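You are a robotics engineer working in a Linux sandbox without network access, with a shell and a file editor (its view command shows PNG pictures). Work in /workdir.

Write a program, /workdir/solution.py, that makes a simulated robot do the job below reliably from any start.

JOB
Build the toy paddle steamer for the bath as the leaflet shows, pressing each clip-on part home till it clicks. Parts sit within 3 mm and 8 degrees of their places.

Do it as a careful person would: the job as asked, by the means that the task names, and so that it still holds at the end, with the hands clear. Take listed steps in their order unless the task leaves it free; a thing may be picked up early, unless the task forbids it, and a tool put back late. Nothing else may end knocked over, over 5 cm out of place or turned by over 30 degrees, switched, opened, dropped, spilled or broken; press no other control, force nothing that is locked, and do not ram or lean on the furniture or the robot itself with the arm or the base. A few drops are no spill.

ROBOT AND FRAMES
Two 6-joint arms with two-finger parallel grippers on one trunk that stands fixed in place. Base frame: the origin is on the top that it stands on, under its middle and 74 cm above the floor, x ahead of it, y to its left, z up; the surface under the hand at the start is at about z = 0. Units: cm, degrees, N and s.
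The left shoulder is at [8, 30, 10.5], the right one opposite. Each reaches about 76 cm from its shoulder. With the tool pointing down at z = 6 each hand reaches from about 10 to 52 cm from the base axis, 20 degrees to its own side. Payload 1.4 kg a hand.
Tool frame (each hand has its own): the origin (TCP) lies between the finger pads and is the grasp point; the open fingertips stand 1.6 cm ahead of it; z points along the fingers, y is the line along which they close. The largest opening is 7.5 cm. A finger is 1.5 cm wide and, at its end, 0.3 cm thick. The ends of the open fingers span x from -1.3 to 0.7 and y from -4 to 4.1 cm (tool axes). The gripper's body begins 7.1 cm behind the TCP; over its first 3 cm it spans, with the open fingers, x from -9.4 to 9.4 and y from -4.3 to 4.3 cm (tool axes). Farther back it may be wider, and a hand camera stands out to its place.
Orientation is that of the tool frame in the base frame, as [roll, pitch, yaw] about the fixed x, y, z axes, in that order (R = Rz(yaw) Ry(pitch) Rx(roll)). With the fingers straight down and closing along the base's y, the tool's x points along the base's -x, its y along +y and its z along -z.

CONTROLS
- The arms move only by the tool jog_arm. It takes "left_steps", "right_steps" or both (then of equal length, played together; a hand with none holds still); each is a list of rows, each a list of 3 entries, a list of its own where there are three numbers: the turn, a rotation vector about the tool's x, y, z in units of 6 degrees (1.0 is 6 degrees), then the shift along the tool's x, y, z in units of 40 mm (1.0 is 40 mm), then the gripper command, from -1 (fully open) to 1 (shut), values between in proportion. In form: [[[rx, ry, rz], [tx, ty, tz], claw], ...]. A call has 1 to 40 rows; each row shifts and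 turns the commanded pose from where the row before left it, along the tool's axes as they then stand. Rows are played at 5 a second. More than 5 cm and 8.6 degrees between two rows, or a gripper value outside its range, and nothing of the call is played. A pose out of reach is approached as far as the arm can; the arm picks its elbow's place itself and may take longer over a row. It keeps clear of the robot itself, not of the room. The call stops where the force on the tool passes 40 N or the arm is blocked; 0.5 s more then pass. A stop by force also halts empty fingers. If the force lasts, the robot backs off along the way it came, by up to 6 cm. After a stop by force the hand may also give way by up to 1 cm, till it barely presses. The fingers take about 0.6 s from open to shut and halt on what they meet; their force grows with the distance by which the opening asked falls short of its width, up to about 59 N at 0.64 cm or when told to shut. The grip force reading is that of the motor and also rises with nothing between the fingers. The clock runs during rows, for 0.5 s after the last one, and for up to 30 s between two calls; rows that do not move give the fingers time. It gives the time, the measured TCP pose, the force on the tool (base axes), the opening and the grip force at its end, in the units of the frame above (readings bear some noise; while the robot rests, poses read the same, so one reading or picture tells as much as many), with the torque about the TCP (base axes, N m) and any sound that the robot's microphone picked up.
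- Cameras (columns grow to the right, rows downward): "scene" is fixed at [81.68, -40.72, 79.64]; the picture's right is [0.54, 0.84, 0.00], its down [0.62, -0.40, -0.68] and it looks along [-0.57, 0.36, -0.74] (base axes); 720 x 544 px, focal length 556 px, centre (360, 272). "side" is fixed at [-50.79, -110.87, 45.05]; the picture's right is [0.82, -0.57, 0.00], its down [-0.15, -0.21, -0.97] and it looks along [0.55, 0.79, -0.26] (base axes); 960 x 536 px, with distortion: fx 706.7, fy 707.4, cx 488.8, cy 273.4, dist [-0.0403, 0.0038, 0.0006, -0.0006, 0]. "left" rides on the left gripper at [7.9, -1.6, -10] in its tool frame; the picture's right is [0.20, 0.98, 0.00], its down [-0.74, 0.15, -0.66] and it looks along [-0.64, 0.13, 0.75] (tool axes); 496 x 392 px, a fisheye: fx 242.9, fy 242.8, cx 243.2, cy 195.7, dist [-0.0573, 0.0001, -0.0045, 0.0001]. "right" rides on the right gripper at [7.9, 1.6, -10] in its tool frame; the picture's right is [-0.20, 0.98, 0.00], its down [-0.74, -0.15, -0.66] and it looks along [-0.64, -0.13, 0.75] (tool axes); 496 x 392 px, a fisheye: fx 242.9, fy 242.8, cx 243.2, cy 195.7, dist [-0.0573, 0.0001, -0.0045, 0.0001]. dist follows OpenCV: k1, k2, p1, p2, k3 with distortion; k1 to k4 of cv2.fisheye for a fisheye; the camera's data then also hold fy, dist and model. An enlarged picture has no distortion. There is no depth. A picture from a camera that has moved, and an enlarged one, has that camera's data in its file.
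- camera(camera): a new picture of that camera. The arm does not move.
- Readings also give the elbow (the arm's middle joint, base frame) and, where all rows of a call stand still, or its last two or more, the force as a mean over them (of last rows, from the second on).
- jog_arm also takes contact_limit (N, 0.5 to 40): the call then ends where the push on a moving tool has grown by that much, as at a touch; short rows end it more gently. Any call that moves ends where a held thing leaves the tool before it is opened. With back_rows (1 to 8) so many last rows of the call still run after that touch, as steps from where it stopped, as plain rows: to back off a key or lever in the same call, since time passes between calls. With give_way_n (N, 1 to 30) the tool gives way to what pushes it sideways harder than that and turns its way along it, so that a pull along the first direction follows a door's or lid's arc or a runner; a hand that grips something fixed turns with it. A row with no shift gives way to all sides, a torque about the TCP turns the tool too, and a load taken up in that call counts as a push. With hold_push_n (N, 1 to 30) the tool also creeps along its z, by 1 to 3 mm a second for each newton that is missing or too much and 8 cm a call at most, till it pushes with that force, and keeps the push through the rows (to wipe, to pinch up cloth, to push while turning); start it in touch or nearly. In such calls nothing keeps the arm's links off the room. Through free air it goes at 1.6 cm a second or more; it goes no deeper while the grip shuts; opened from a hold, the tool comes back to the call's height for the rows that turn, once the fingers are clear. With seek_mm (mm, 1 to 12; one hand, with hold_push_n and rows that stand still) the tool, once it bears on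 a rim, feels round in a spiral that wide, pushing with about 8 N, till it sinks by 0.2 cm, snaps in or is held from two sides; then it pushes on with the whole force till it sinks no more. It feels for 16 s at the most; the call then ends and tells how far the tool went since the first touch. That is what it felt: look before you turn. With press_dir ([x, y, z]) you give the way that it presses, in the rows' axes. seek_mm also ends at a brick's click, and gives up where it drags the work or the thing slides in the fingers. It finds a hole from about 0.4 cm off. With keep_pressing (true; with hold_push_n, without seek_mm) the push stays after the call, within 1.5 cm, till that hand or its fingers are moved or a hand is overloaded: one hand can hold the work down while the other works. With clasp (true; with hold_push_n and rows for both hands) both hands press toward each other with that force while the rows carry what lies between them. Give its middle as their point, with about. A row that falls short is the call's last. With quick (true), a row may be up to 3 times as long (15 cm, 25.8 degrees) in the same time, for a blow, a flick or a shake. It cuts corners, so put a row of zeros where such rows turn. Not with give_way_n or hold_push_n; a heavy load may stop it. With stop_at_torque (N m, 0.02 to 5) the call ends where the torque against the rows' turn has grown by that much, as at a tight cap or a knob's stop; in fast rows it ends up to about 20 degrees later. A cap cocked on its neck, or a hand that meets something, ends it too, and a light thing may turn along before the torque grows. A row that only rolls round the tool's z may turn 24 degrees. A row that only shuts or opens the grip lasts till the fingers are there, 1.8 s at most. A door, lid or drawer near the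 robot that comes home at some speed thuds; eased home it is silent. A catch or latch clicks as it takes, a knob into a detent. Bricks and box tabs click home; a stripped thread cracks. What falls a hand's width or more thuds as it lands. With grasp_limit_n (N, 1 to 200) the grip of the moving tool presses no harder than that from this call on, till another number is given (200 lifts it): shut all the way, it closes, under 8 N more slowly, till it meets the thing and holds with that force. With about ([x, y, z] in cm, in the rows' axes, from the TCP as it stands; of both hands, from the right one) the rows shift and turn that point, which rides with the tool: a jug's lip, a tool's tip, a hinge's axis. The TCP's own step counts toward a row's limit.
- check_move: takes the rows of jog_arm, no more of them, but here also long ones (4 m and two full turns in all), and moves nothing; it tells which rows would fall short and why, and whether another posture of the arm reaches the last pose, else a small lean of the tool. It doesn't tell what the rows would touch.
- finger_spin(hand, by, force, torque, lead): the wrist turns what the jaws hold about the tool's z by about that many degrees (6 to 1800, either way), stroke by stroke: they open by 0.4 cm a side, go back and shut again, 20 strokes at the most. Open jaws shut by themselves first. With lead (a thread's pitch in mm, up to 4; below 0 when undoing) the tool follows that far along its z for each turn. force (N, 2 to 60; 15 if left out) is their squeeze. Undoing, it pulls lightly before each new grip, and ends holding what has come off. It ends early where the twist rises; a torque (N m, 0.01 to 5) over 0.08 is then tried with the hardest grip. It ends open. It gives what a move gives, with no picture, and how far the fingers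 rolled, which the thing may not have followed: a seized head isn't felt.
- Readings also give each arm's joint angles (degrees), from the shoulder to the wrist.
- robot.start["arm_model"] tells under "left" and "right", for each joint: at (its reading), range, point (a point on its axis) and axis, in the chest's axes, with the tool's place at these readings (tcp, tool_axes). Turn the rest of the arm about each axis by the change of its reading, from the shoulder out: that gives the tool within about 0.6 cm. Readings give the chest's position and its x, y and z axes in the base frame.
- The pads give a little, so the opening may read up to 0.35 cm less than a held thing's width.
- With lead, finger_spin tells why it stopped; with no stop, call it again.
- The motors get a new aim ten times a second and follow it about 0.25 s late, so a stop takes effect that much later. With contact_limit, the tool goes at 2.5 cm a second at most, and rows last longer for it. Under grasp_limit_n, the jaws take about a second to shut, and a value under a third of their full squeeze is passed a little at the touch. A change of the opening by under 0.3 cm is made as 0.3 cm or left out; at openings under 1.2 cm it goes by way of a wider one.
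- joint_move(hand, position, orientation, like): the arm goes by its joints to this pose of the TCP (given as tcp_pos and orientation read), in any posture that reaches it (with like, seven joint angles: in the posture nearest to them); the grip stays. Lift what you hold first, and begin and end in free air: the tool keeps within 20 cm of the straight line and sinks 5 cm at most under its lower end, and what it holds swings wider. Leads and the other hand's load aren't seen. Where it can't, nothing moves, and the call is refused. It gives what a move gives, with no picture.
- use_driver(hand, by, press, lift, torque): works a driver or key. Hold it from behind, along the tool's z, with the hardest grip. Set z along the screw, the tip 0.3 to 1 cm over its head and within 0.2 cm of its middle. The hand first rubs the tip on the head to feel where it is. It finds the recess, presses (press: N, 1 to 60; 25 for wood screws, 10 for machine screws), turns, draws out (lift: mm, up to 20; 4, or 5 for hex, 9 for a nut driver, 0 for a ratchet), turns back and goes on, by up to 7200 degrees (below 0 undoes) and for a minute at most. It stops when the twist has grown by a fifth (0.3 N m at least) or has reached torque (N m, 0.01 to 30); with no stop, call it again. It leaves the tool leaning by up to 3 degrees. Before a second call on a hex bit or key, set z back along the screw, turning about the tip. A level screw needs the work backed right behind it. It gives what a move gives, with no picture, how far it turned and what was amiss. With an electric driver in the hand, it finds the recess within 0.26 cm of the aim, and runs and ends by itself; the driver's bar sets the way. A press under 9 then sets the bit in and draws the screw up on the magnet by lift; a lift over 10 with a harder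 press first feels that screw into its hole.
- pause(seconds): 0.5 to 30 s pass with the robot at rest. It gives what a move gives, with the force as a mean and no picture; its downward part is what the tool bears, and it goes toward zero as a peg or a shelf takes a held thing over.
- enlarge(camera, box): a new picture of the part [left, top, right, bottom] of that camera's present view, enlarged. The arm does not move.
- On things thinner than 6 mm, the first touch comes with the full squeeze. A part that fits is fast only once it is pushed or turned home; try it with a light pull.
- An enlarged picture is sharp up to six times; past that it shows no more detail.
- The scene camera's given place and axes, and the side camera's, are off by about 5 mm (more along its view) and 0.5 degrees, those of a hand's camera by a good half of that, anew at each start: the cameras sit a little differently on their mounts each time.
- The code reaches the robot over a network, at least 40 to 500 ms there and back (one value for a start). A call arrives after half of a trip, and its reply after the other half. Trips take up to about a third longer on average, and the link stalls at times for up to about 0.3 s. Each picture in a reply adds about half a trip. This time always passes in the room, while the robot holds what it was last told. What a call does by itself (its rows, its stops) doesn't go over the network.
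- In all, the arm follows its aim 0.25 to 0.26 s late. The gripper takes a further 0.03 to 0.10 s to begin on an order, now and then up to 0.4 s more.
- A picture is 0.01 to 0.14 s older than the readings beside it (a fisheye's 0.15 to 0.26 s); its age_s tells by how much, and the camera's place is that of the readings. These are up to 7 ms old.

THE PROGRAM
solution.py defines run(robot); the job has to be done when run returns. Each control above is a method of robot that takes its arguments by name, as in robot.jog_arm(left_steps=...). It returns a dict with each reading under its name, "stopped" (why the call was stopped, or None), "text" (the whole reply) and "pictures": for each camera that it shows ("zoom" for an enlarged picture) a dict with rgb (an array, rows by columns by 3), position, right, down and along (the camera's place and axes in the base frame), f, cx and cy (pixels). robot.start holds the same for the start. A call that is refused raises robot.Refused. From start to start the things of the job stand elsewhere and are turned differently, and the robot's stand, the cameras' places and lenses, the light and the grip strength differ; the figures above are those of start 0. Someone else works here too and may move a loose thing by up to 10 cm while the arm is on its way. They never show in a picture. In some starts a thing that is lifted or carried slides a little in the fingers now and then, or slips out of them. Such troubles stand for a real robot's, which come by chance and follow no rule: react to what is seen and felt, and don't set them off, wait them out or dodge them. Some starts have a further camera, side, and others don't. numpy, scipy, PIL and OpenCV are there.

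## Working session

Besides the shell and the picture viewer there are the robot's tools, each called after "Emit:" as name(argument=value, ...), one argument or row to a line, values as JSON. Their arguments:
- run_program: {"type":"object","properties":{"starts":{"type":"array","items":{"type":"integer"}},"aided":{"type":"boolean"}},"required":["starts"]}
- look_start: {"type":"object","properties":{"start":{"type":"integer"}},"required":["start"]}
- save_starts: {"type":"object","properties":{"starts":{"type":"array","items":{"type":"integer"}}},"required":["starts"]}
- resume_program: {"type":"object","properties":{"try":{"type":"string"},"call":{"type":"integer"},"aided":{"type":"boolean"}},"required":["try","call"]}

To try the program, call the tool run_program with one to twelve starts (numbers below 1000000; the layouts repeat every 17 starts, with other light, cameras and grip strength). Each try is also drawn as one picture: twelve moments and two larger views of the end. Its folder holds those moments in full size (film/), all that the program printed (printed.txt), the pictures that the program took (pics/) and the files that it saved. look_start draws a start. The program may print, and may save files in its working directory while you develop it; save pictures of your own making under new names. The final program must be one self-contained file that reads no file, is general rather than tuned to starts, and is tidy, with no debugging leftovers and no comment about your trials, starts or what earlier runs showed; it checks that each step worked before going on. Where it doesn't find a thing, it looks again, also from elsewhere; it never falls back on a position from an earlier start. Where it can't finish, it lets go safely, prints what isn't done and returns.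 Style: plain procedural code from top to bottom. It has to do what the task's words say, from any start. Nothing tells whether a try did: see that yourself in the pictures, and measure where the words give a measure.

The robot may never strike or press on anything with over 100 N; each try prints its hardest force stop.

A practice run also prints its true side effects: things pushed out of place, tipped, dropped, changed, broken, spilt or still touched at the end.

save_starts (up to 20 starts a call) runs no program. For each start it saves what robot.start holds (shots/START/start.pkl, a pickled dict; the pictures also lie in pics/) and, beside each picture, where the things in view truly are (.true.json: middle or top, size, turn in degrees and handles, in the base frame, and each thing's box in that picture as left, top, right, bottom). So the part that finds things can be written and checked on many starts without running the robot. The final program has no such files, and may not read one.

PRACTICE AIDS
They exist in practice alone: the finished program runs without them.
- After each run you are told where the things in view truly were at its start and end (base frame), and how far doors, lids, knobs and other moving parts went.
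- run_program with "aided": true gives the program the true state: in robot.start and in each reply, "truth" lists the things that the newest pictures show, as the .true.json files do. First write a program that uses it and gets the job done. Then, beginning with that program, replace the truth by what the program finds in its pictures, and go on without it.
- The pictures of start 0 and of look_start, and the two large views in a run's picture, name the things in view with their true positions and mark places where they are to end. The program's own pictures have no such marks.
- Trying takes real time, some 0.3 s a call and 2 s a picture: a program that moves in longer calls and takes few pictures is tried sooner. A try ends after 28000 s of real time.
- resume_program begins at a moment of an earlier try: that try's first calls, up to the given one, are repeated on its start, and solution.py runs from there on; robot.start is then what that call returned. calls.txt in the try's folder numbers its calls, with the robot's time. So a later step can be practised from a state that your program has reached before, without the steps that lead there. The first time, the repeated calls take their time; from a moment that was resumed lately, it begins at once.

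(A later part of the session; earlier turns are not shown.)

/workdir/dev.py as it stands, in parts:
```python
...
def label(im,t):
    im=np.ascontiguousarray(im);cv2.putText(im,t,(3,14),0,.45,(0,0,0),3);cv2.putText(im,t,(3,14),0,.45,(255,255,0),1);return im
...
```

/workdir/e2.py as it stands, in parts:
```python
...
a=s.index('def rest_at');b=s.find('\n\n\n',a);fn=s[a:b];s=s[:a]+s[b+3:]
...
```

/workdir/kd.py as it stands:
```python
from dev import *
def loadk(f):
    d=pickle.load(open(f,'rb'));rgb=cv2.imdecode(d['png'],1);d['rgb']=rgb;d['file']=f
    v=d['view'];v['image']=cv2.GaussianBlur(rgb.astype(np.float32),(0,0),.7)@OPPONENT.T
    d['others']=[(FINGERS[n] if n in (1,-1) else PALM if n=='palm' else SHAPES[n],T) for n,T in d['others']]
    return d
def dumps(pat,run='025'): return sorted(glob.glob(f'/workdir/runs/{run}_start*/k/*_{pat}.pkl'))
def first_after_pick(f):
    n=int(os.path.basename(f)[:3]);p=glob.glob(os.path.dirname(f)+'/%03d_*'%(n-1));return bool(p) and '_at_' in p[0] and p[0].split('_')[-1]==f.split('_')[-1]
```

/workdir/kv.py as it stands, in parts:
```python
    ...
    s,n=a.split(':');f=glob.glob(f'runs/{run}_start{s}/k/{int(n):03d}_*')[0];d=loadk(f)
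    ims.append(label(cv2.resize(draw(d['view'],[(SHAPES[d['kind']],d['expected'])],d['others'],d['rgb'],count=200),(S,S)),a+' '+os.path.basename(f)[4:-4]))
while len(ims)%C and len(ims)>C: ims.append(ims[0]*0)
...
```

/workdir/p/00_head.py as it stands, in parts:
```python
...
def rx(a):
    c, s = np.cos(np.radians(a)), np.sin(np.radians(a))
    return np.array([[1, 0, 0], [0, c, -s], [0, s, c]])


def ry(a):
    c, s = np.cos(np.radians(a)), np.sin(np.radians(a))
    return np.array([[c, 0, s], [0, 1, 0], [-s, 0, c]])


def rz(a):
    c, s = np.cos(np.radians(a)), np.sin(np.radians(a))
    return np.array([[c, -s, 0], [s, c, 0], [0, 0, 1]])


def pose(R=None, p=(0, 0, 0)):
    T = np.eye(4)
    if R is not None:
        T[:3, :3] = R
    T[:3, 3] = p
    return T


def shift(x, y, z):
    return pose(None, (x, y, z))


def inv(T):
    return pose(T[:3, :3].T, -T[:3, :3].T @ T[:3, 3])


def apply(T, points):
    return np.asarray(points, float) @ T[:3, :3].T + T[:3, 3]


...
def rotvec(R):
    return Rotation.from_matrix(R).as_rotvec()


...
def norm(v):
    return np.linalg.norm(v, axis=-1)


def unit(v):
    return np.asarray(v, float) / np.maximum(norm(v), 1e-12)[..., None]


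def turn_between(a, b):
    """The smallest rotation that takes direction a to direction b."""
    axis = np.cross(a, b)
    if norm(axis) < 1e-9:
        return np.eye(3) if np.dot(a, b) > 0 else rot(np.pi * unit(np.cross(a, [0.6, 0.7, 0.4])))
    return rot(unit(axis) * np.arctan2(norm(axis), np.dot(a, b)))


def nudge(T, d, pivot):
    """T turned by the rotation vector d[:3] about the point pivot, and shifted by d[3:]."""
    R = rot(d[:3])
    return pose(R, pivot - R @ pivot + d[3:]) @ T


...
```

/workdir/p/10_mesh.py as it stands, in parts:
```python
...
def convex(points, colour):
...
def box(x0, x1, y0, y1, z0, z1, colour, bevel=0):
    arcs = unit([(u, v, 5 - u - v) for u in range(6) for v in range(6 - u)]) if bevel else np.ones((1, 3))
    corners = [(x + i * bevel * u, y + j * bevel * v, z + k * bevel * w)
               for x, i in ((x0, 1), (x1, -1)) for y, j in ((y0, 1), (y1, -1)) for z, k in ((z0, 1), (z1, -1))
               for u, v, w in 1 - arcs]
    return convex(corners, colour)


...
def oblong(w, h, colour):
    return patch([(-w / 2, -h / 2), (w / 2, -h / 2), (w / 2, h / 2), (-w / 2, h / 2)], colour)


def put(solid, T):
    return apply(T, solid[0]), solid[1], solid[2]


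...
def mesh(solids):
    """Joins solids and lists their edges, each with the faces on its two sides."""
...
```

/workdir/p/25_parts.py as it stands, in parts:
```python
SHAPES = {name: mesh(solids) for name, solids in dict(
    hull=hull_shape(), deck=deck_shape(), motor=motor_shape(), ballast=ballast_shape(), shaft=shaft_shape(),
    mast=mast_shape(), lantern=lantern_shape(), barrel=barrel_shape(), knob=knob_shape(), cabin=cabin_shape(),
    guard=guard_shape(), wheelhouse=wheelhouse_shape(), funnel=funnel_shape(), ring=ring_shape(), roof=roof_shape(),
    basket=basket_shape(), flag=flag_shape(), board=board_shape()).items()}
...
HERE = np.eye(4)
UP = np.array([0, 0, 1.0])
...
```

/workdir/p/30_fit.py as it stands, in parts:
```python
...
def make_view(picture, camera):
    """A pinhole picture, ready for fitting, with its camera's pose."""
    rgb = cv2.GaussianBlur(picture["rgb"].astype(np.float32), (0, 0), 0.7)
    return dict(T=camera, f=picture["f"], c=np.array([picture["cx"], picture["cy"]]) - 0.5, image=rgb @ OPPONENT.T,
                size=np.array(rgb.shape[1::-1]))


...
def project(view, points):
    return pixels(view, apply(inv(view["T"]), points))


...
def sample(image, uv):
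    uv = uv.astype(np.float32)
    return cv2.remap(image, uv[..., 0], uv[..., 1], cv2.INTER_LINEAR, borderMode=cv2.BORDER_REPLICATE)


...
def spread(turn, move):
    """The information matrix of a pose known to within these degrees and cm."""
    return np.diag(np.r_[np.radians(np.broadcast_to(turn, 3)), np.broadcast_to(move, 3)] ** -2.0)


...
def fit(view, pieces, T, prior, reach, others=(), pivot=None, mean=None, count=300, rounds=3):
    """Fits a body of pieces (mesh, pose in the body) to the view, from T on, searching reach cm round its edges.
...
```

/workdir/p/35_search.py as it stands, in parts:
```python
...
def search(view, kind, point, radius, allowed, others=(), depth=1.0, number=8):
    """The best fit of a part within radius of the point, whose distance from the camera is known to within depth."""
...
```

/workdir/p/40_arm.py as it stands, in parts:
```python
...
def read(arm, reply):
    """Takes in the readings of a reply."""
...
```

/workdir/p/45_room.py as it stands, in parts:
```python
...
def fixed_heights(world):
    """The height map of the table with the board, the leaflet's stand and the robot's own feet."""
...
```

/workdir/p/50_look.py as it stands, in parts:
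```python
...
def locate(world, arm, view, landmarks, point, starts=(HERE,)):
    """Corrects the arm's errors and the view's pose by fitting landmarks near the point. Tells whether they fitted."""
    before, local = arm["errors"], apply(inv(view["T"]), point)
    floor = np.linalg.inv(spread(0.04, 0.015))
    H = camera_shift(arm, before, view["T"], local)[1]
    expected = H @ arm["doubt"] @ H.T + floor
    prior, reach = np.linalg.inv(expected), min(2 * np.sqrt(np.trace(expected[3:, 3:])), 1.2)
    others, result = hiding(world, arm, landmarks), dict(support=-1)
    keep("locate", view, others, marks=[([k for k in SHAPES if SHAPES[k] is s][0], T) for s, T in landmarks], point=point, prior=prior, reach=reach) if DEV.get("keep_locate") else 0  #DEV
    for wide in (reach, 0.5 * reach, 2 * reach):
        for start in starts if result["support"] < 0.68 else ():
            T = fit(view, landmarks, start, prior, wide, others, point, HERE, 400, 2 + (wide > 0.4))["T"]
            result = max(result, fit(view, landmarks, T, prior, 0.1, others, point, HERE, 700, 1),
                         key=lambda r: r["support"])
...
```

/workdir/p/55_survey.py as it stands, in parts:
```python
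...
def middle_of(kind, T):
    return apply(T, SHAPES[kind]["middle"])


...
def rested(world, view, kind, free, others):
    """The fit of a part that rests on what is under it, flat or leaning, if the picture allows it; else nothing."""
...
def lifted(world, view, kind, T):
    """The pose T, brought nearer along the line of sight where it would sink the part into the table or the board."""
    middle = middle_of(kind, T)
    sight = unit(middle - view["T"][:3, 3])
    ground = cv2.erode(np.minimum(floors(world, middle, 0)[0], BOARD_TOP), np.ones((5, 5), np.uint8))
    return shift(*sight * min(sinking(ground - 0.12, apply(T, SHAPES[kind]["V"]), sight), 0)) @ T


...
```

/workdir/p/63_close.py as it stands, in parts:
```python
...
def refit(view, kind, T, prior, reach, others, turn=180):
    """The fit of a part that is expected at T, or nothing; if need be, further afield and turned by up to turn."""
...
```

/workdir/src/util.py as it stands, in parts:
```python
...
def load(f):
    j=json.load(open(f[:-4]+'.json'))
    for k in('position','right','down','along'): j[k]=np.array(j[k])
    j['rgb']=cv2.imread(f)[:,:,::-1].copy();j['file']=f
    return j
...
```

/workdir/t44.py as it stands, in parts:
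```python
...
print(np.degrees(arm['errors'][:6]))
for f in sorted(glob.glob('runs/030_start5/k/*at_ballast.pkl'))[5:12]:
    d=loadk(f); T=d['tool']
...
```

```bash
cd /workdir && cat > t45.py <<'E'
from kd import *
def chamfered(c,a=1.29,h=2.385):
    pts=[(i*(a-c*u),j*(a-c*v),h/2+k*(h/2-c*w)) for i in(1,-1) for j in(1,-1) for k in(1,-1) for u,v,w in((0,1,1),(1,0,1),(1,1,0))]
    return mesh([convex(pts,'steel')])
def faces(c,a=1.29,h=2.385):
    s=[box(-a,a,-a,a,0,h,'steel',c)]
    for R,half,(w,t) in ((rx(0),h/2,(a,a)),(rx(180),h/2,(a,a)),(rx(90),a,(a,h/2)),(rx(-90),a,(a,h/2)),(rz(90)@rx(90),a,(a,h/2)),(rz(90)@rx(-90),a,(a,h/2))):
        s.append(put(oblong(2*(w-c*.75),2*(t-c*.75),'white'),pose(R,np.array([0,0,h/2])+R@(0,0,half))))
    return mesh(s)
M=dict(plain=SHAPES['ballast'],c07=chamfered(.07),c10=chamfered(.10),c10b=chamfered(.10,1.3,2.4),c13=chamfered(.13,1.3,2.4),f12=faces(.12,1.3,2.4))
fs=[f for r in('034','035') for f in dumps('at_ballast',r) if '396' not in f or int(os.path.basename(f)[:3])<60]
print(len(fs))
out={k:[] for k in M};names=[]
for f in fs[::int(sys.argv[1])]:
    d=loadk(f);T=d['expected'];v=d['view']
    k=np.abs(T[2,:3]).argmax();up=T[:3,k]*np.sign(T[2,k]);mid=middle_of('ballast',T)
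    if np.degrees(np.arccos(min(up[2],1)))>11: continue
    b=apply(inv(d['boat']),mid)
    if -38<b[0]<37 and -19.6<b[1]<7.6 and not(abs(b[0])<13 and abs(b[1])<5): g=.9
    elif b[0]<-40.7 or b[0]>39.7 or b[1]<-22.3 or b[1]>10.2: g=0
    else: continue
    z=g+(1.19 if k==2 else 1.29);sight=unit(mid-v['T'][:3,3])
    T=nudge(T,np.r_[rotvec(turn_between(up,UP)),sight*(z-mid[2])/sight[2]],mid);names.append(f)
    for n,s in M.items():
        SHAPES['ballast']=s
        r=refit(v,'ballast',T,spread(5,(d['reach'],d['reach'],.3)),d['reach'],d['others'],10)
        if r is None: out[n].append((0,9,9));continue
        out[n].append((r['support'],(middle_of('ballast',r['T'])[2]-z)/-sight[2],np.degrees(np.arccos(min(np.abs(r['T'][2,:3]).max(),1)))))
pickle.dump((names,out),open('/tmp/o45.pkl','wb'))
for n,o in out.items():
    o=np.array(o);print(n,len(o),'support',np.percentile(o[:,0],[5,50]),'depth',np.percentile(o[:,1],[2,10,50,90,98]),'tilt',np.percentile(o[:,2],[50,90,98]))
E
head -30 dev.py; time python t45.py 2
```

```text
# dev loader: from dev import *
import sys,glob,pickle,json,time,re,os
sys.path.insert(0,'/workdir/src')
for _f in sorted(glob.glob('/workdir/p/[0-9]*.py')): exec(compile(open(_f).read(),_f,'exec'))
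from util import load,mosaic,crop,sheet,ortho,proj,back
def note(*a):
    if DEV.get('verbose'): print(*a)
DEV['show']=False
def draw(view,bodies,others=(),rgb=None,k=1,count=1500):
    im=np.clip(view['image']@np.linalg.inv(OPPONENT).T,0,255).astype(np.uint8) if rgb is None else rgb.copy()
    im=cv2.resize(im,None,fx=k,fy=k,interpolation=cv2.INTER_CUBIC)
    p=edge_points(view,bodies,others,count)
    if len(p['uv']):
        w,s=edge_peaks(view,p,3);g=(s*np.exp(-.5*(w/.8)**2)).sum(1)>.1
        for uv,ok in zip((p['uv']+.5)*k,g): cv2.rectangle(im,(int(uv[0]),int(uv[1])),(int(uv[0])+(k>1),int(uv[1])+(k>1)),(0,255,0) if ok else (255,0,255),-1)
    return im
def label(im,t):
    im=np.ascontiguousarray(im);cv2.putText(im,t,(3,14),0,.45,(0,0,0),3);cv2.putText(im,t,(3,14),0,.45,(255,255,0),1);return im
def logs(ss=(0,1,4,7,10,12)): return {s:pickle.load(open(f'/workdir/runs/007_start{s}/log.pkl','rb')) for s in ss}
346
plain 123 support [0.51 0.72] depth [-1.87 -1.69 -0.81 -0.16  0.31] tilt [ 2.97  9.77 15.67]
c07 123 support [0.   0.61] depth [-0.85 -0.61 -0.33  0.42  9.  ] tilt [ 3.47 11.35 17.22]
c10 123 support [0.5  0.68] depth [-0.74 -0.41 -0.09  0.31  5.34] tilt [ 2.07  8.15 11.8 ]
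c10b 123 support [0.52 0.68] depth [-0.85 -0.61 -0.23  0.15  5.3 ] tilt [ 2.28  8.48 10.76]
c13 123 support [0.52 0.65] depth [-0.65 -0.2   0.06  0.34  5.34] tilt [2.05 6.17 9.  ]
f12 123 support [0.46 0.57] depth [-1.29 -0.92 -0.36  0.19  9.  ] tilt [ 3.4  12.07 14.7 ]
real	0m43.803s
user	0m43.264s
sys	0m0.460s
```

```bash
cd /workdir && sed -i 's/^M=dict.*/M=dict(plain=SHAPES["ballast"],c11=chamfered(.11),c12=chamfered(.12,1.3,2.4),c13=chamfered(.13,1.3,2.4),c14=chamfered(.14,1.31,2.42),c15=chamfered(.15,1.3,2.4))/' t45.py && cat >> t45.py <<'E'
bad=np.array([('436' in f or '500' in f) for f in names])
for n,o in out.items():
    o=np.array(o)[~bad];print('rest',n,len(o),'support',np.percentile(o[:,0],[5,50]),'depth',np.percentile(o[:,1],[2,10,50,90,98]),'tilt',np.percentile(o[:,2],[50,90,98]))
for i,f in enumerate(names):
    if out['c13'][i][0]<.5 or abs(out['c13'][i][1])>.7: print(f[14:],[np.round(o[i],2).tolist() for o in out.values()])
E
time python t45.py 1; cat runs/035_start436/pics/038_zoom.json
```

```text
346
plain 240 support [0.53 0.73] depth [-1.92 -1.72 -0.88 -0.23  0.13] tilt [ 2.98 10.16 15.7 ]
c11 240 support [0.55 0.69] depth [-0.7  -0.29  0.    0.31  0.7 ] tilt [2.18 4.7  9.5 ]
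c12 240 support [0.52 0.68] depth [-0.8  -0.29 -0.03  0.26  9.  ] tilt [1.95 5.16 9.88]
c13 240 support [0.53 0.66] depth [-0.67 -0.25  0.06  0.33  0.66] tilt [ 2.19  6.45 10.81]
c14 240 support [0.49 0.63] depth [-0.75 -0.29  0.02  0.33  9.  ] tilt [ 2.35  8.2  10.39]
c15 240 support [0.   0.57] depth [-0.56 -0.05  0.31  0.7   9.  ] tilt [ 2.76  9.   10.56]
rest plain 140 support [0.56 0.73] depth [-1.88 -1.71 -0.62 -0.17  0.1 ] tilt [ 2.7  10.42 15.77]
rest c11 140 support [0.53 0.68] depth [-0.65 -0.23  0.05  0.39  0.7 ] tilt [1.71 4.83 9.85]
rest c12 140 support [0.52 0.67] depth [-0.76 -0.24 -0.    0.36  9.  ] tilt [ 1.65  5.16 10.84]
rest c13 140 support [0.52 0.65] depth [-0.65 -0.15  0.09  0.38  0.66] tilt [ 1.99  6.46 10.83]
rest c14 140 support [0.48 0.62] depth [-0.72 -0.21  0.04  0.43  9.  ] tilt [ 2.17  9.   10.97]
rest c15 140 support [0.   0.57] depth [-0.56 -0.02  0.29  0.73  9.  ] tilt [ 2.63  9.   10.56]
034_start197/k/023_at_ballast.pkl [[0.86, -0.41, 1.55], [0.6, 0.57, 1.71], [0, 9, 9], [0, 9, 9], [0.55, 0.42, 9.27], [0.59, 0.48, 5.85]]
034_start197/k/028_at_ballast.pkl [[0.64, -0.93, 0.73], [0.61, -0.63, 1.75], [0.61, -0.69, 1.95], [0.59, -0.72, 2.09], [0.59, -0.79, 2.33], [0.55, -0.6, 2.63]]
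034_start215/k/011_at_ballast.pkl [[0, 9, 9], [0, 9, 9], [0, 9, 9], [0, 9, 9], [0, 9, 9], [0, 9, 9]]
035_start377/k/012_at_ballast.pkl [[0.65, -0.35, 2.41], [0.49, 0.2, 0.92], [0.46, 0.15, 0.79], [0.46, 0.19, 0.95], [0, 9, 9], [0, 9, 9]]
035_start416/k/009_at_ballast.pkl [[0.6, -0.69, 1.87], [0.53, 0.23, 1.76], [0, 9, 9], [0.48, 0.27, 1.88], [0.51, -0.06, 1.72], [0.55, 0.9, 2.77]]
035_start416/k/012_at_ballast.pkl [[0.61, -0.37, 12.0], [0.58, 0.69, 3.96], [0.59, 0.59, 3.83], [0.5, 0.66, 6.66], [0.57, 0.61, 9.71], [0, 9, 9]]
035_start416/k/020_at_ballast.pkl [[0.51, -0.01, 1.64], [0.65, -1.09, 1.15], [0.63, -1.15, 0.92], [0.63, -1.09, 0.58], [0.63, -1.23, 0.44], [0.63, -1.07, 0.16]]
035_start436/k/086_at_ballast.pkl [[0.48, 0.09, 3.44], [0.69, -0.74, 3.03], [0.68, -0.84, 2.79], [0.59, -0.74, 4.45], [0.6, -0.88, 4.26], [0.55, -0.7, 3.86]]
035_start436/k/089_at_ballast.pkl [[0.7, -1.49, 15.15], [0.66, -0.7, 2.64], [0.61, -0.78, 3.69], [0.64, -0.72, 3.37], [0.65, -0.85, 2.89], [0.52, -0.53, 6.27]]
035_start500/k/012_at_ballast.pkl [[0, 9, 9], [0, 9, 9], [0, 9, 9], [0, 9, 9], [0, 9, 9], [0, 9, 9]]
035_start500/k/043_at_ballast.pkl [[0.85, -0.43, 2.09], [0.67, 0.26, 7.28], [0, 9, 9], [0, 9, 9], [0.53, 0.73, 11.61], [0.47, 0.62, 8.24]]
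{"position": [19.22, 14.03, 26.84], "right": [0.5483, 0.8356, -0.0343], "down": [0.5409, -0.323, 0.7766], "along": [0.6378, -0.4443, -0.6291], "f": 711.0, "cx": -394.2, "cy": 331.9, "age_s": 0.213}
real	1m21.247s
user	1m20.398s
sys	0m0.780s
```

```bash
cd /workdir && cat > t46.py <<'E'
from kd import *
exec(open('t45.py').read().split('def faces')[0].split('\n',1)[1])
M=dict(plain=SHAPES['ballast'],c11=chamfered(.11))
fs=[f for r in('034','035') for f in dumps('at_ballast',r)]
for f in fs:
    d=loadk(f);T=d['expected'];v=d['view']
    k=np.abs(T[2,:3]).argmax();up=T[:3,k]*np.sign(T[2,k]);mid=middle_of('ballast',T);sight=unit(mid-v['T'][:3,3])
    if -sight@up<.96 or norm(mid-v['T'][:3,3])<18.5 or d['reach']!=.8: continue
    row=[]
    for n,shape in M.items():
        SHAPES['ballast']=shape
        r=refit(v,'ballast',T,spread(5,(.8,.8,.3)),.8,d['others'])
        if r is None: row.append('none');continue
        S=shift(*(mid-middle_of('ballast',r['T']))@sight*sight)@r['T']
        # order candidates by the direction of the short axis in the expected frame
        turned=[S@pose(R,shape['middle']-R@shape['middle']) for R in(rx(0),rx(90),ry(90))]
        turned.sort(key=lambda U:-np.abs(T[:3,:3].T@U[:3,2]).argmax())
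        res=[fit(v,[(shape,HERE)],U,spread((.7,.7,5),.5),.3,d['others'],count=500,rounds=4) for U in turned]
        s=np.array([x['support'] for x in res]);row.append('%s %s %d'%(n,s,s.argmax()))
    print(f[14:-15],'z %.1f up %.2f'%(mid[2],T[2,2]),*row)
E
time python t46.py
```

```text
034_start103/k/012 z 1.2 up 1.00 plain [0.84 0.82 0.85] 2 c11 [0.83 0.64 0.67] 0
034_start123/k/008 z 2.2 up 0.01 plain [0.62 0.72 0.86] 2 c11 [0.66 0.63 0.77] 2
034_start142/k/024 z 1.1 up 1.00 plain [0.88 0.72 0.71] 0 c11 [0.83 0.72 0.69] 0
034_start160/k/012 z 1.3 up 0.00 plain [0.79 0.76 0.82] 2 c11 [0.82 0.53 0.58] 0
034_start179/k/010 z 2.0 up 1.00 plain [0.88 0.71 0.83] 0 c11 [0.61 0.6  0.6 ] 0
034_start197/k/016 z 1.8 up 0.23 none none
034_start197/k/017 z 2.2 up 1.00 plain [0.68 0.71 0.72] 2 c11 [0.81 0.59 0.54] 0
034_start197/k/022 z 2.1 up -0.01 plain [0.83 0.87 0.88] 2 c11 [0.58 0.72 0.83] 2
034_start197/k/029 z 2.0 up 1.00 plain [0.86 0.84 0.69] 0 c11 [0.83 0.57 0.6 ] 0
034_start197/k/039 z 1.2 up 1.00 plain [0.88 0.85 0.87] 0 c11 [0.84 0.64 0.66] 0
034_start197/k/042 z 1.1 up 1.00 plain [0.87 0.85 0.74] 0 c11 [0.84 0.65 0.63] 0
034_start215/k/008 z 1.3 up -0.00 plain [0.71 0.71 0.84] 2 c11 [0.83 0.62 0.68] 0
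034_start215/k/012 z 1.2 up -0.00 plain [0.71 0.47 0.62] 0 c11 [0.76 0.6  0.56] 0
034_start215/k/020 z 2.1 up 0.03 plain [0.82 0.53 0.75] 0 c11 [0.64 0.59 0.66] 2
034_start215/k/024 z 2.1 up 0.00 plain [0.75 0.56 0.68] 0 c11 [0.72 0.59 0.71] 0
034_start215/k/027 z 2.4 up 0.07 plain [0.68 0.65 0.72] 2 c11 [0.72 0.37 0.56] 0
034_start215/k/028 z 2.1 up -0.00 plain [0.77 0.41 0.64] 0 c11 [0.63 0.55 0.71] 2
034_start215/k/032 z 2.2 up 0.03 plain [0.71 0.47 0.57] 0 c11 [0.73 0.54 0.71] 0
034_start234/k/010 z 2.1 up 1.00 plain [0.73 0.72 0.76] 2 c11 [0.76 0.63 0.68] 0
034_start234/k/017 z 2.1 up -0.01 plain [0.76 0.83 0.89] 2 c11 [0.71 0.59 0.79] 2
034_start252/k/008 z 1.6 up 0.92 plain [0.86 0.82 0.78] 0 c11 [0.78 0.57 0.5 ] 0
034_start270/k/015 z 2.0 up 1.00 plain [0.81 0.68 0.45] 0 c11 [0.67 0.71 0.51] 1
034_start288/k/008 z 2.1 up 1.00 plain [0.72 0.68 0.61] 0 c11 [0.59 0.6  0.49] 1
034_start301/k/012 z 1.7 up 0.93 plain [0.79 0.75 0.79] 2 c11 [0.72 0.62 0.66] 0
034_start301/k/016 z 1.7 up -0.93 plain [0.77 0.65 0.78] 2 c11 [0.71 0.64 0.67] 0
035_start340/k/010 z 2.0 up 1.00 plain [0.88 0.83 0.64] 0 c11 [0.81 0.73 0.67] 0
035_start340/k/013 z 2.0 up 1.00 plain [0.86 0.57 0.81] 0 c11 [0.81 0.69 0.58] 0
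035_start359/k/014 z 2.1 up 1.00 plain [0.7  0.67 0.79] 2 c11 [0.7  0.62 0.59] 0
035_start359/k/017 z 2.1 up 0.02 plain [0.68 0.76 0.72] 1 c11 [0.63 0.56 0.62] 0
035_start377/k/008 z 2.1 up 1.00 plain [0.89 0.82 0.72] 0 c11 [0.58 0.63 0.66] 2
035_start396/k/008 z 1.3 up -0.00 plain [0.84 0.65 0.8 ] 0 c11 [0.82 0.47 0.67] 0
035_start396/k/015 z 2.2 up 0.00 plain [0.87 0.53 0.67] 0 c11 [0.59 0.58 0.55] 0
035_start396/k/018 z 2.1 up 0.01 plain [0.67 0.54 0.61] 0 c11 [0.56 0.42 0.51] 0
035_start396/k/021 z 2.3 up 0.14 plain [0.53 0.37 0.46] 0 c11 [0.68 0.42 0.63] 0
035_start396/k/024 z 2.7 up 0.45 plain [0.55 0.63 0.66] 2 c11 [0.44 0.43 0.65] 2
035_start396/k/031 z 2.1 up 1.00 plain [0.85 0.81 0.68] 0 c11 [0.54 0.56 0.42] 1
035_start416/k/008 z 2.3 up -0.04 plain [0.76 0.66 0.68] 0 c11 [0.57 0.54 0.58] 2
035_start416/k/012 z 2.1 up -0.02 plain [0.63 0.67 0.78] 2 c11 [0.55 0.55 0.66] 2
035_start416/k/016 z 2.0 up -1.00 plain [0.7  0.67 0.75] 2 c11 [0.68 0.61 0.56] 0
035_start416/k/024 z 2.2 up 0.00 plain [0.66 0.68 0.73] 2 c11 [0.69 0.66 0.62] 0
035_start436/k/022 z 1.3 up 0.00 plain [0.88 0.71 0.74] 0 c11 [0.84 0.59 0.74] 0
035_start436/k/031 z 2.2 up 0.00 plain [0.79 0.6  0.58] 0 c11 [0.67 0.51 0.69] 2
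035_start436/k/035 z 2.1 up -0.01 plain [0.79 0.56 0.84] 2 c11 [0.77 0.61 0.72] 0
035_start436/k/045 z 2.2 up 0.00 plain [0.88 0.68 0.74] 0 c11 [0.77 0.72 0.62] 0
035_start436/k/054 z 2.2 up 0.00 plain [0.8  0.58 0.73] 0 c11 [0.66 0.62 0.69] 2
035_start436/k/064 z 2.3 up 0.06 plain [0.78 0.77 0.61] 0 c11 [0.75 0.67 0.38] 0
035_start436/k/072 z 2.2 up 0.00 plain [0.79 0.6  0.75] 0 c11 [0.68 0.61 0.73] 2
035_start436/k/081 z 2.3 up 0.07 plain [0.83 0.77 0.5 ] 0 c11 [0.81 0.72 0.56] 0
035_start436/k/085 z 2.1 up -0.00 plain [0.74 0.44 0.63] 0 c11 [0.78 0.63 0.72] 0
035_start436/k/089 z 2.0 up -1.00 plain [0.83 0.63 0.86] 2 c11 [0.73 0.61 0.7 ] 0
035_start436/k/094 z 2.1 up 0.01 plain [0.78 0.55 0.84] 2 c11 [0.76 0.55 0.72] 0
035_start436/k/098 z 2.1 up -0.00 plain [0.8  0.6  0.84] 2 c11 [0.78 0.6  0.72] 0
035_start436/k/109 z 2.3 up -0.05 plain [0.83 0.64 0.62] 0 c11 [0.71 0.72 0.57] 1
035_start436/k/114 z 2.2 up -0.09 plain [0.68 0.55 0.43] 0 c11 [0.64 0.63 0.36] 0
035_start436/k/117 z 2.6 up -0.28 plain [0.64 0.56 0.46] 0 c11 [0.65 0.56 0.36] 0
035_start436/k/125 z 1.1 up 1.00 plain [0.86 0.72 0.83] 0 c11 [0.85 0.65 0.65] 0
035_start454/k/020 z 1.7 up 0.93 plain [0.8  0.7  0.75] 0 c11 [0.7  0.51 0.61] 0
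035_start454/k/025 z 1.7 up -0.23 plain [0.74 0.59 0.81] 2 c11 [0.66 0.56 0.67] 2
035_start454/k/054 z 1.8 up 1.00 plain [0.88 0.57 0.68] 0 c11 [0.71 0.68 0.73] 2
035_start454/k/057 z 2.7 up -0.50 plain [0.33 0.52 0.69] 2 c11 [0.62 0.63 0.53] 1
035_start454/k/060 z 2.1 up 1.00 plain [0.88 0.83 0.78] 0 c11 [0.76 0.71 0.77] 2
035_start454/k/066 z 2.5 up 1.00 plain [0.88 0.68 0.87] 0 c11 [0.82 0.72 0.77] 0
035_start454/k/069 z 2.1 up -1.00 plain [0.88 0.85 0.8 ] 0 c11 [0.78 0.77 0.75] 0
035_start454/k/072 z 2.0 up -1.00 plain [0.88 0.69 0.57] 0 c11 [0.71 0.71 0.58] 0
035_start454/k/075 z 2.6 up 0.01 plain [0.77 0.63 0.64] 0 c11 [0.6  0.76 0.73] 1
035_start469/k/010 z 2.1 up 0.01 plain [0.86 0.73 0.87] 2 c11 [0.69 0.67 0.81] 2
035_start469/k/016 z 2.0 up 1.00 plain [0.87 0.7  0.76] 0 c11 [0.81 0.62 0.65] 0
035_start469/k/025 z 1.2 up 1.00 plain [0.89 0.84 0.81] 0 c11 [0.8  0.62 0.69] 0
035_start500/k/010 z 1.2 up 1.00 plain [0.71 0.79 0.67] 1 c11 [0.63 0.81 0.55] 1
035_start500/k/013 z 1.2 up 0.03 plain [0.81 0.64 0.53] 0 c11 [0.81 0.62 0.54] 0
035_start500/k/016 z 1.3 up 0.00 plain [0.82 0.7  0.7 ] 0 c11 [0.81 0.62 0.54] 0
035_start500/k/023 z 2.2 up 0.00 plain [0.88 0.71 0.82] 0 c11 [0.73 0.61 0.7 ] 0
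035_start500/k/026 z 2.3 up 0.14 plain [0.83 0.63 0.67] 0 c11 [0.73 0.57 0.67] 0
035_start500/k/029 z 2.4 up -0.11 plain [0.67 0.49 0.67] 2 c11 [0.7  0.47 0.53] 0
035_start500/k/032 z 2.1 up 0.03 plain [0.87 0.7  0.74] 0 c11 [0.73 0.55 0.71] 0
035_start500/k/040 z 1.2 up 1.00 plain [0.81 0.84 0.69] 1 c11 [0.83 0.59 0.65] 0
035_start500/k/043 z 1.2 up 0.02 plain [0.85 0.79 0.83] 0 c11 [0.67 0.49 0.8 ] 2
035_start500/k/052 z 2.1 up 0.01 plain [0.87 0.68 0.76] 0 c11 [0.77 0.56 0.73] 0
035_start500/k/059 z 1.2 up 1.00 plain [0.86 0.76 0.73] 0 c11 [0.84 0.59 0.69] 0
035_start514/k/008 z 2.2 up -0.00 plain [0.6  0.82 0.6 ] 1 c11 [0.61 0.69 0.69] 2
035_start514/k/015 z 2.1 up -0.03 plain [0.76 0.72 0.88] 2 c11 [0.65 0.57 0.65] 0
035_start541/k/008 z 1.6 up 0.91 plain [0.84 0.83 0.73] 0 c11 [0.68 0.59 0.62] 0
real	0m29.507s
user	0m29.418s
sys	0m0.084s
```

```bash
cd /workdir && cat > t47.py <<'E'
# dataset of the square-on ballast views, with the pose that look_at gives under the chamfered model
from kd import *
import dev
exec(open('t45.py').read().split('def faces')[0].split('\n',1)[1])
plain=SHAPES['ballast'];SHAPES['ballast']=chamfered(.11);data=[]
for run in sorted(glob.glob('runs/03[45]_*')):
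    w=pickle.load(open(run+'/w01.pkl','rb'));w['ground']=fixed_heights(w)
    sides={int(m[1]):m[2] for l in open(run+'/log.txt') for m in [re.search(r'#(\d+) .*ballast sides (.*)',l)] if m}
    for f in sorted(glob.glob(run+'/k/*_at_ballast.pkl')):
        d=loadk(f)
        if d['call']+1 not in sides or ('396' in f and d['call']>470): continue
        v=d['view'];reach=.8
        free=refit(v,'ballast',d['expected'],spread(5,(reach,reach,.3)),reach,d['others'])
        if not free: print('none',f);continue
        resting=rested(w,v,'ballast',free,d['others']) or free
        deeper=middle_of('ballast',free['T'])-middle_of('ballast',resting['T'])
        trust=1 if resting['support']>free['support']+.02 else .7*np.exp(-(norm(deeper)/.7)**4)
        T=lifted(w,v,'ballast',shift(*deeper*(1-trust))@resting['T'])
        p=run+'/pics/%03d_zoom'%(d['call']+1)
        pic=json.load(open(p+'.json'));pic['rgb']=cv2.imread(p+'.png')[:,:,::-1].copy()
        data.append(dict(f=f[5:-15],T=T,pic=pic,cam=v['T'],others=[o for o in pickle.load(open(f,'rb'))['others']],log=sides[d['call']+1]))
pickle.dump(data,open('/tmp/d47.pkl','wb'));print(len(data))
ims=[]
for i,e in enumerate(data):
    v=make_view(e['pic'],e['cam']);T=e['T'];k=np.abs(T[2,:3]).argmax();n=T[:3,k]*np.sign(T[2,k]);a=T[:3,(k+1)%3];b=np.cross(n,a)
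    top=middle_of('ballast',T)+1.24*n;g=np.linspace(-1.6,1.6,160)
    X=top+g[None,:,None]*a-g[:,None,None]*b
    ims.append(label(sample(e['pic']['rgb'],project(v,X)),'%d %s'%(i,e['f'][9:12])))
while len(ims)%11: ims.append(ims[0]*0)
cv2.imwrite('v/a.jpg',np.vstack([np.hstack(ims[k:k+11]) for k in range(0,len(ims),11)])[:,:,::-1])
E
time python t47.py
```

```text
Traceback (most recent call last):
  File "/workdir/t47.py", line 20, in <module>
    pic=json.load(open(p+'.json'));pic['rgb']=cv2.imread(p+'.png')[:,:,::-1].copy()
                  ~~~~^^^^^^^^^^^
FileNotFoundError: [Errno 2] No such file or directory: 'runs/034_start103/pics/134_zoom.json'

real	0m0.604s
user	0m0.529s
sys	0m0.063s
```

View /workdir/v/a.jpg

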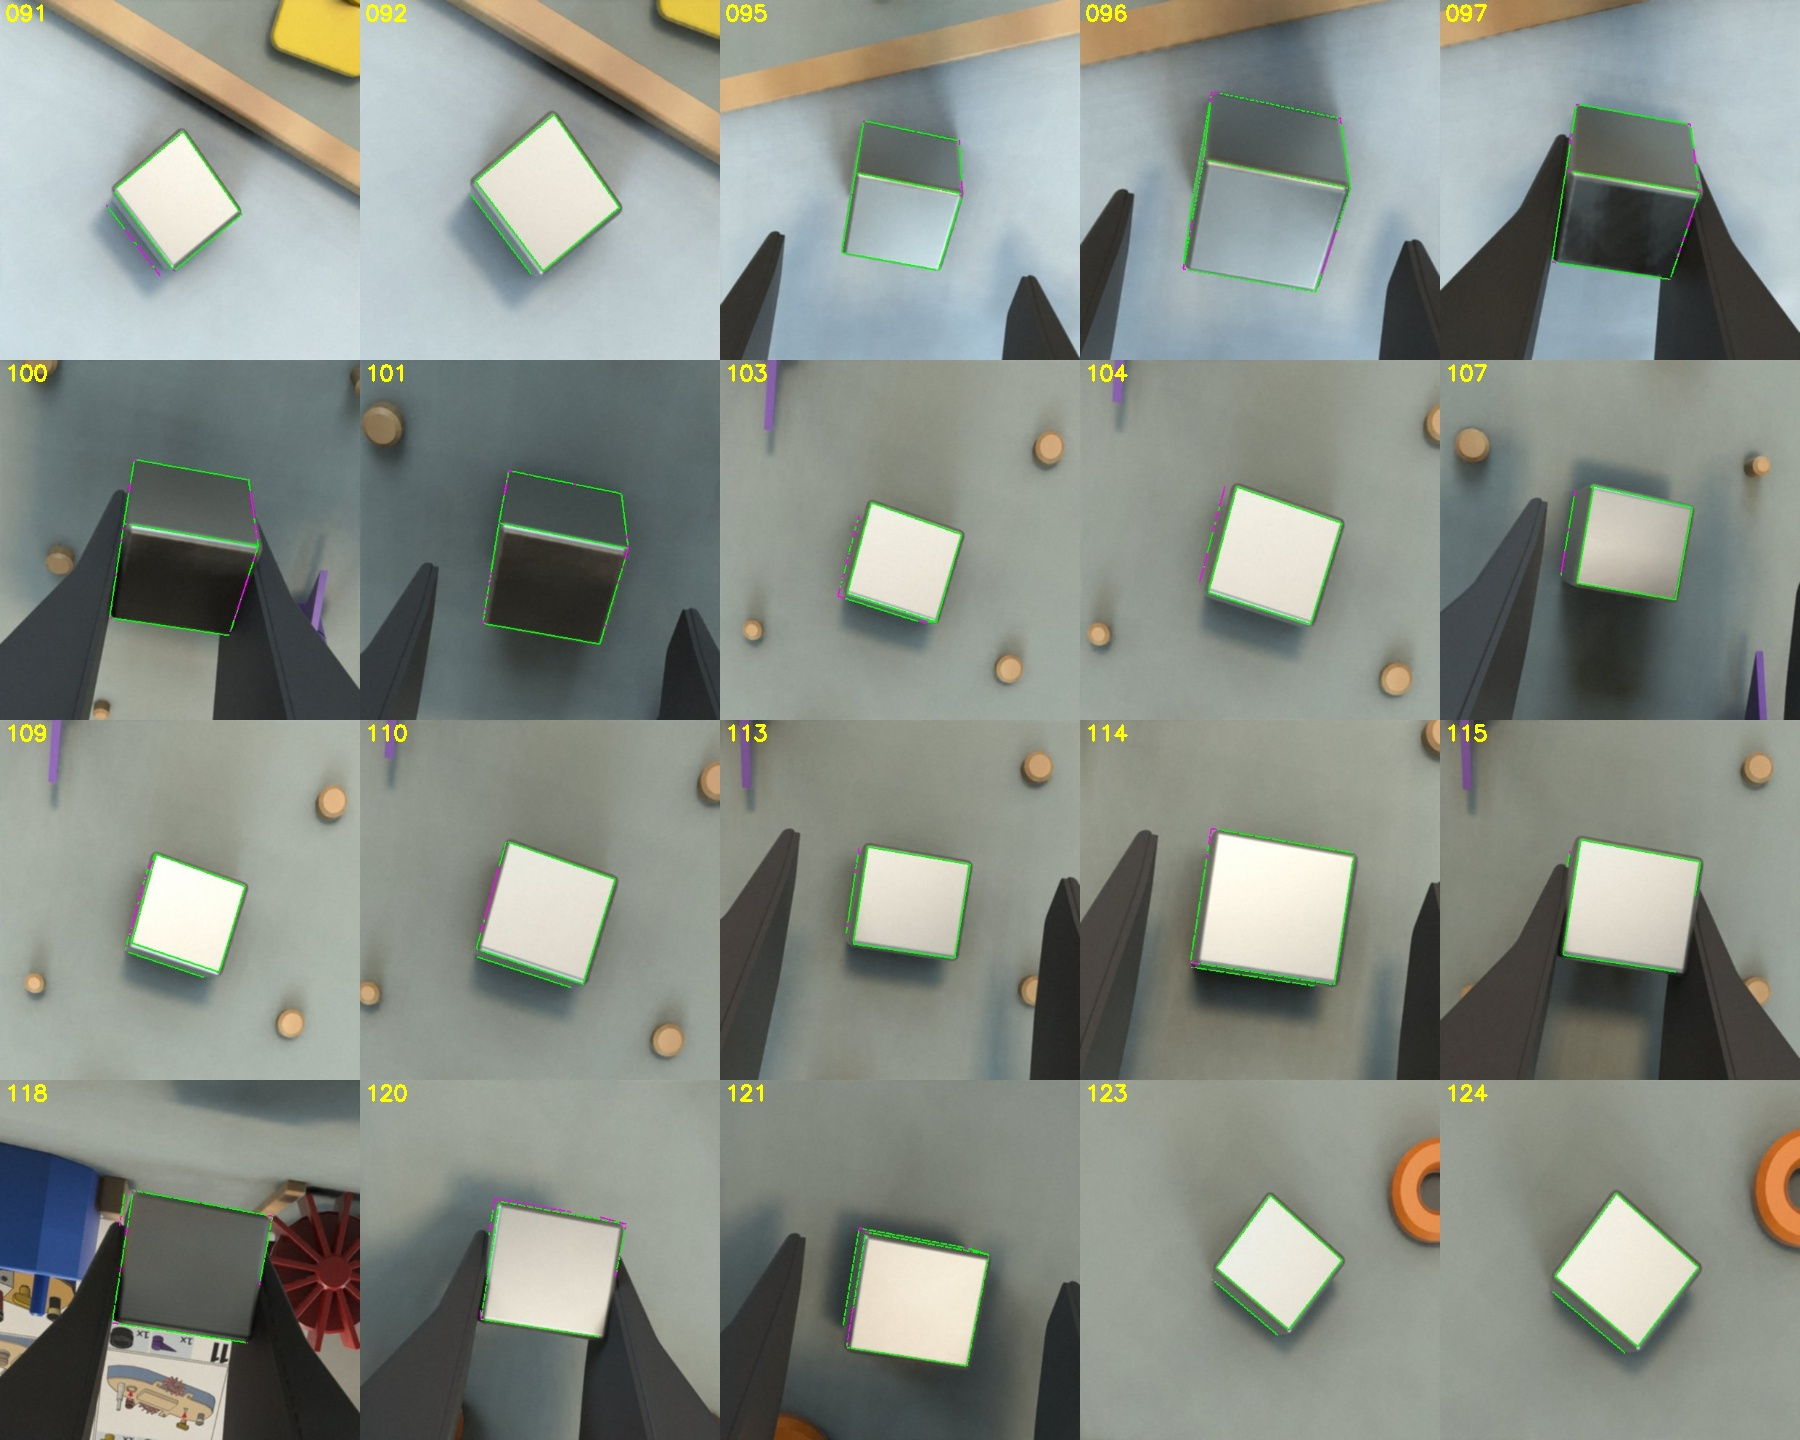

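```bash
cd /workdir && df -h . | tail -1; python - <<'E'
s=open('t47.py').read()
a=s.index("        p=run+'/pics");b=s.index("pickle.dump(data")
s=s[:a]+'''        n=int(os.path.basename(f)[:3]);g=loadk(run+'/k/%03d_at_ballast.pkl'%(n+1))
        data.append(dict(f=f[5:-15],T=T,file=g['file'],log=sides[d['call']+1],logT=g['expected']))
'''+s[b:]
s=s.replace("v=make_view(e['pic'],e['cam']);","d=loadk(e['file']);v=d['view'];").replace("e['pic']['rgb']","d['rgb']")
open('t47.py','w').write(s)
E
time python t47.py
```

```text
/dev/vda        252G   18G   64G  22% /
none runs/034_start197/k/013_at_ballast.pkl
86
real	0m18.183s
user	0m17.908s
sys	0m0.231s
```

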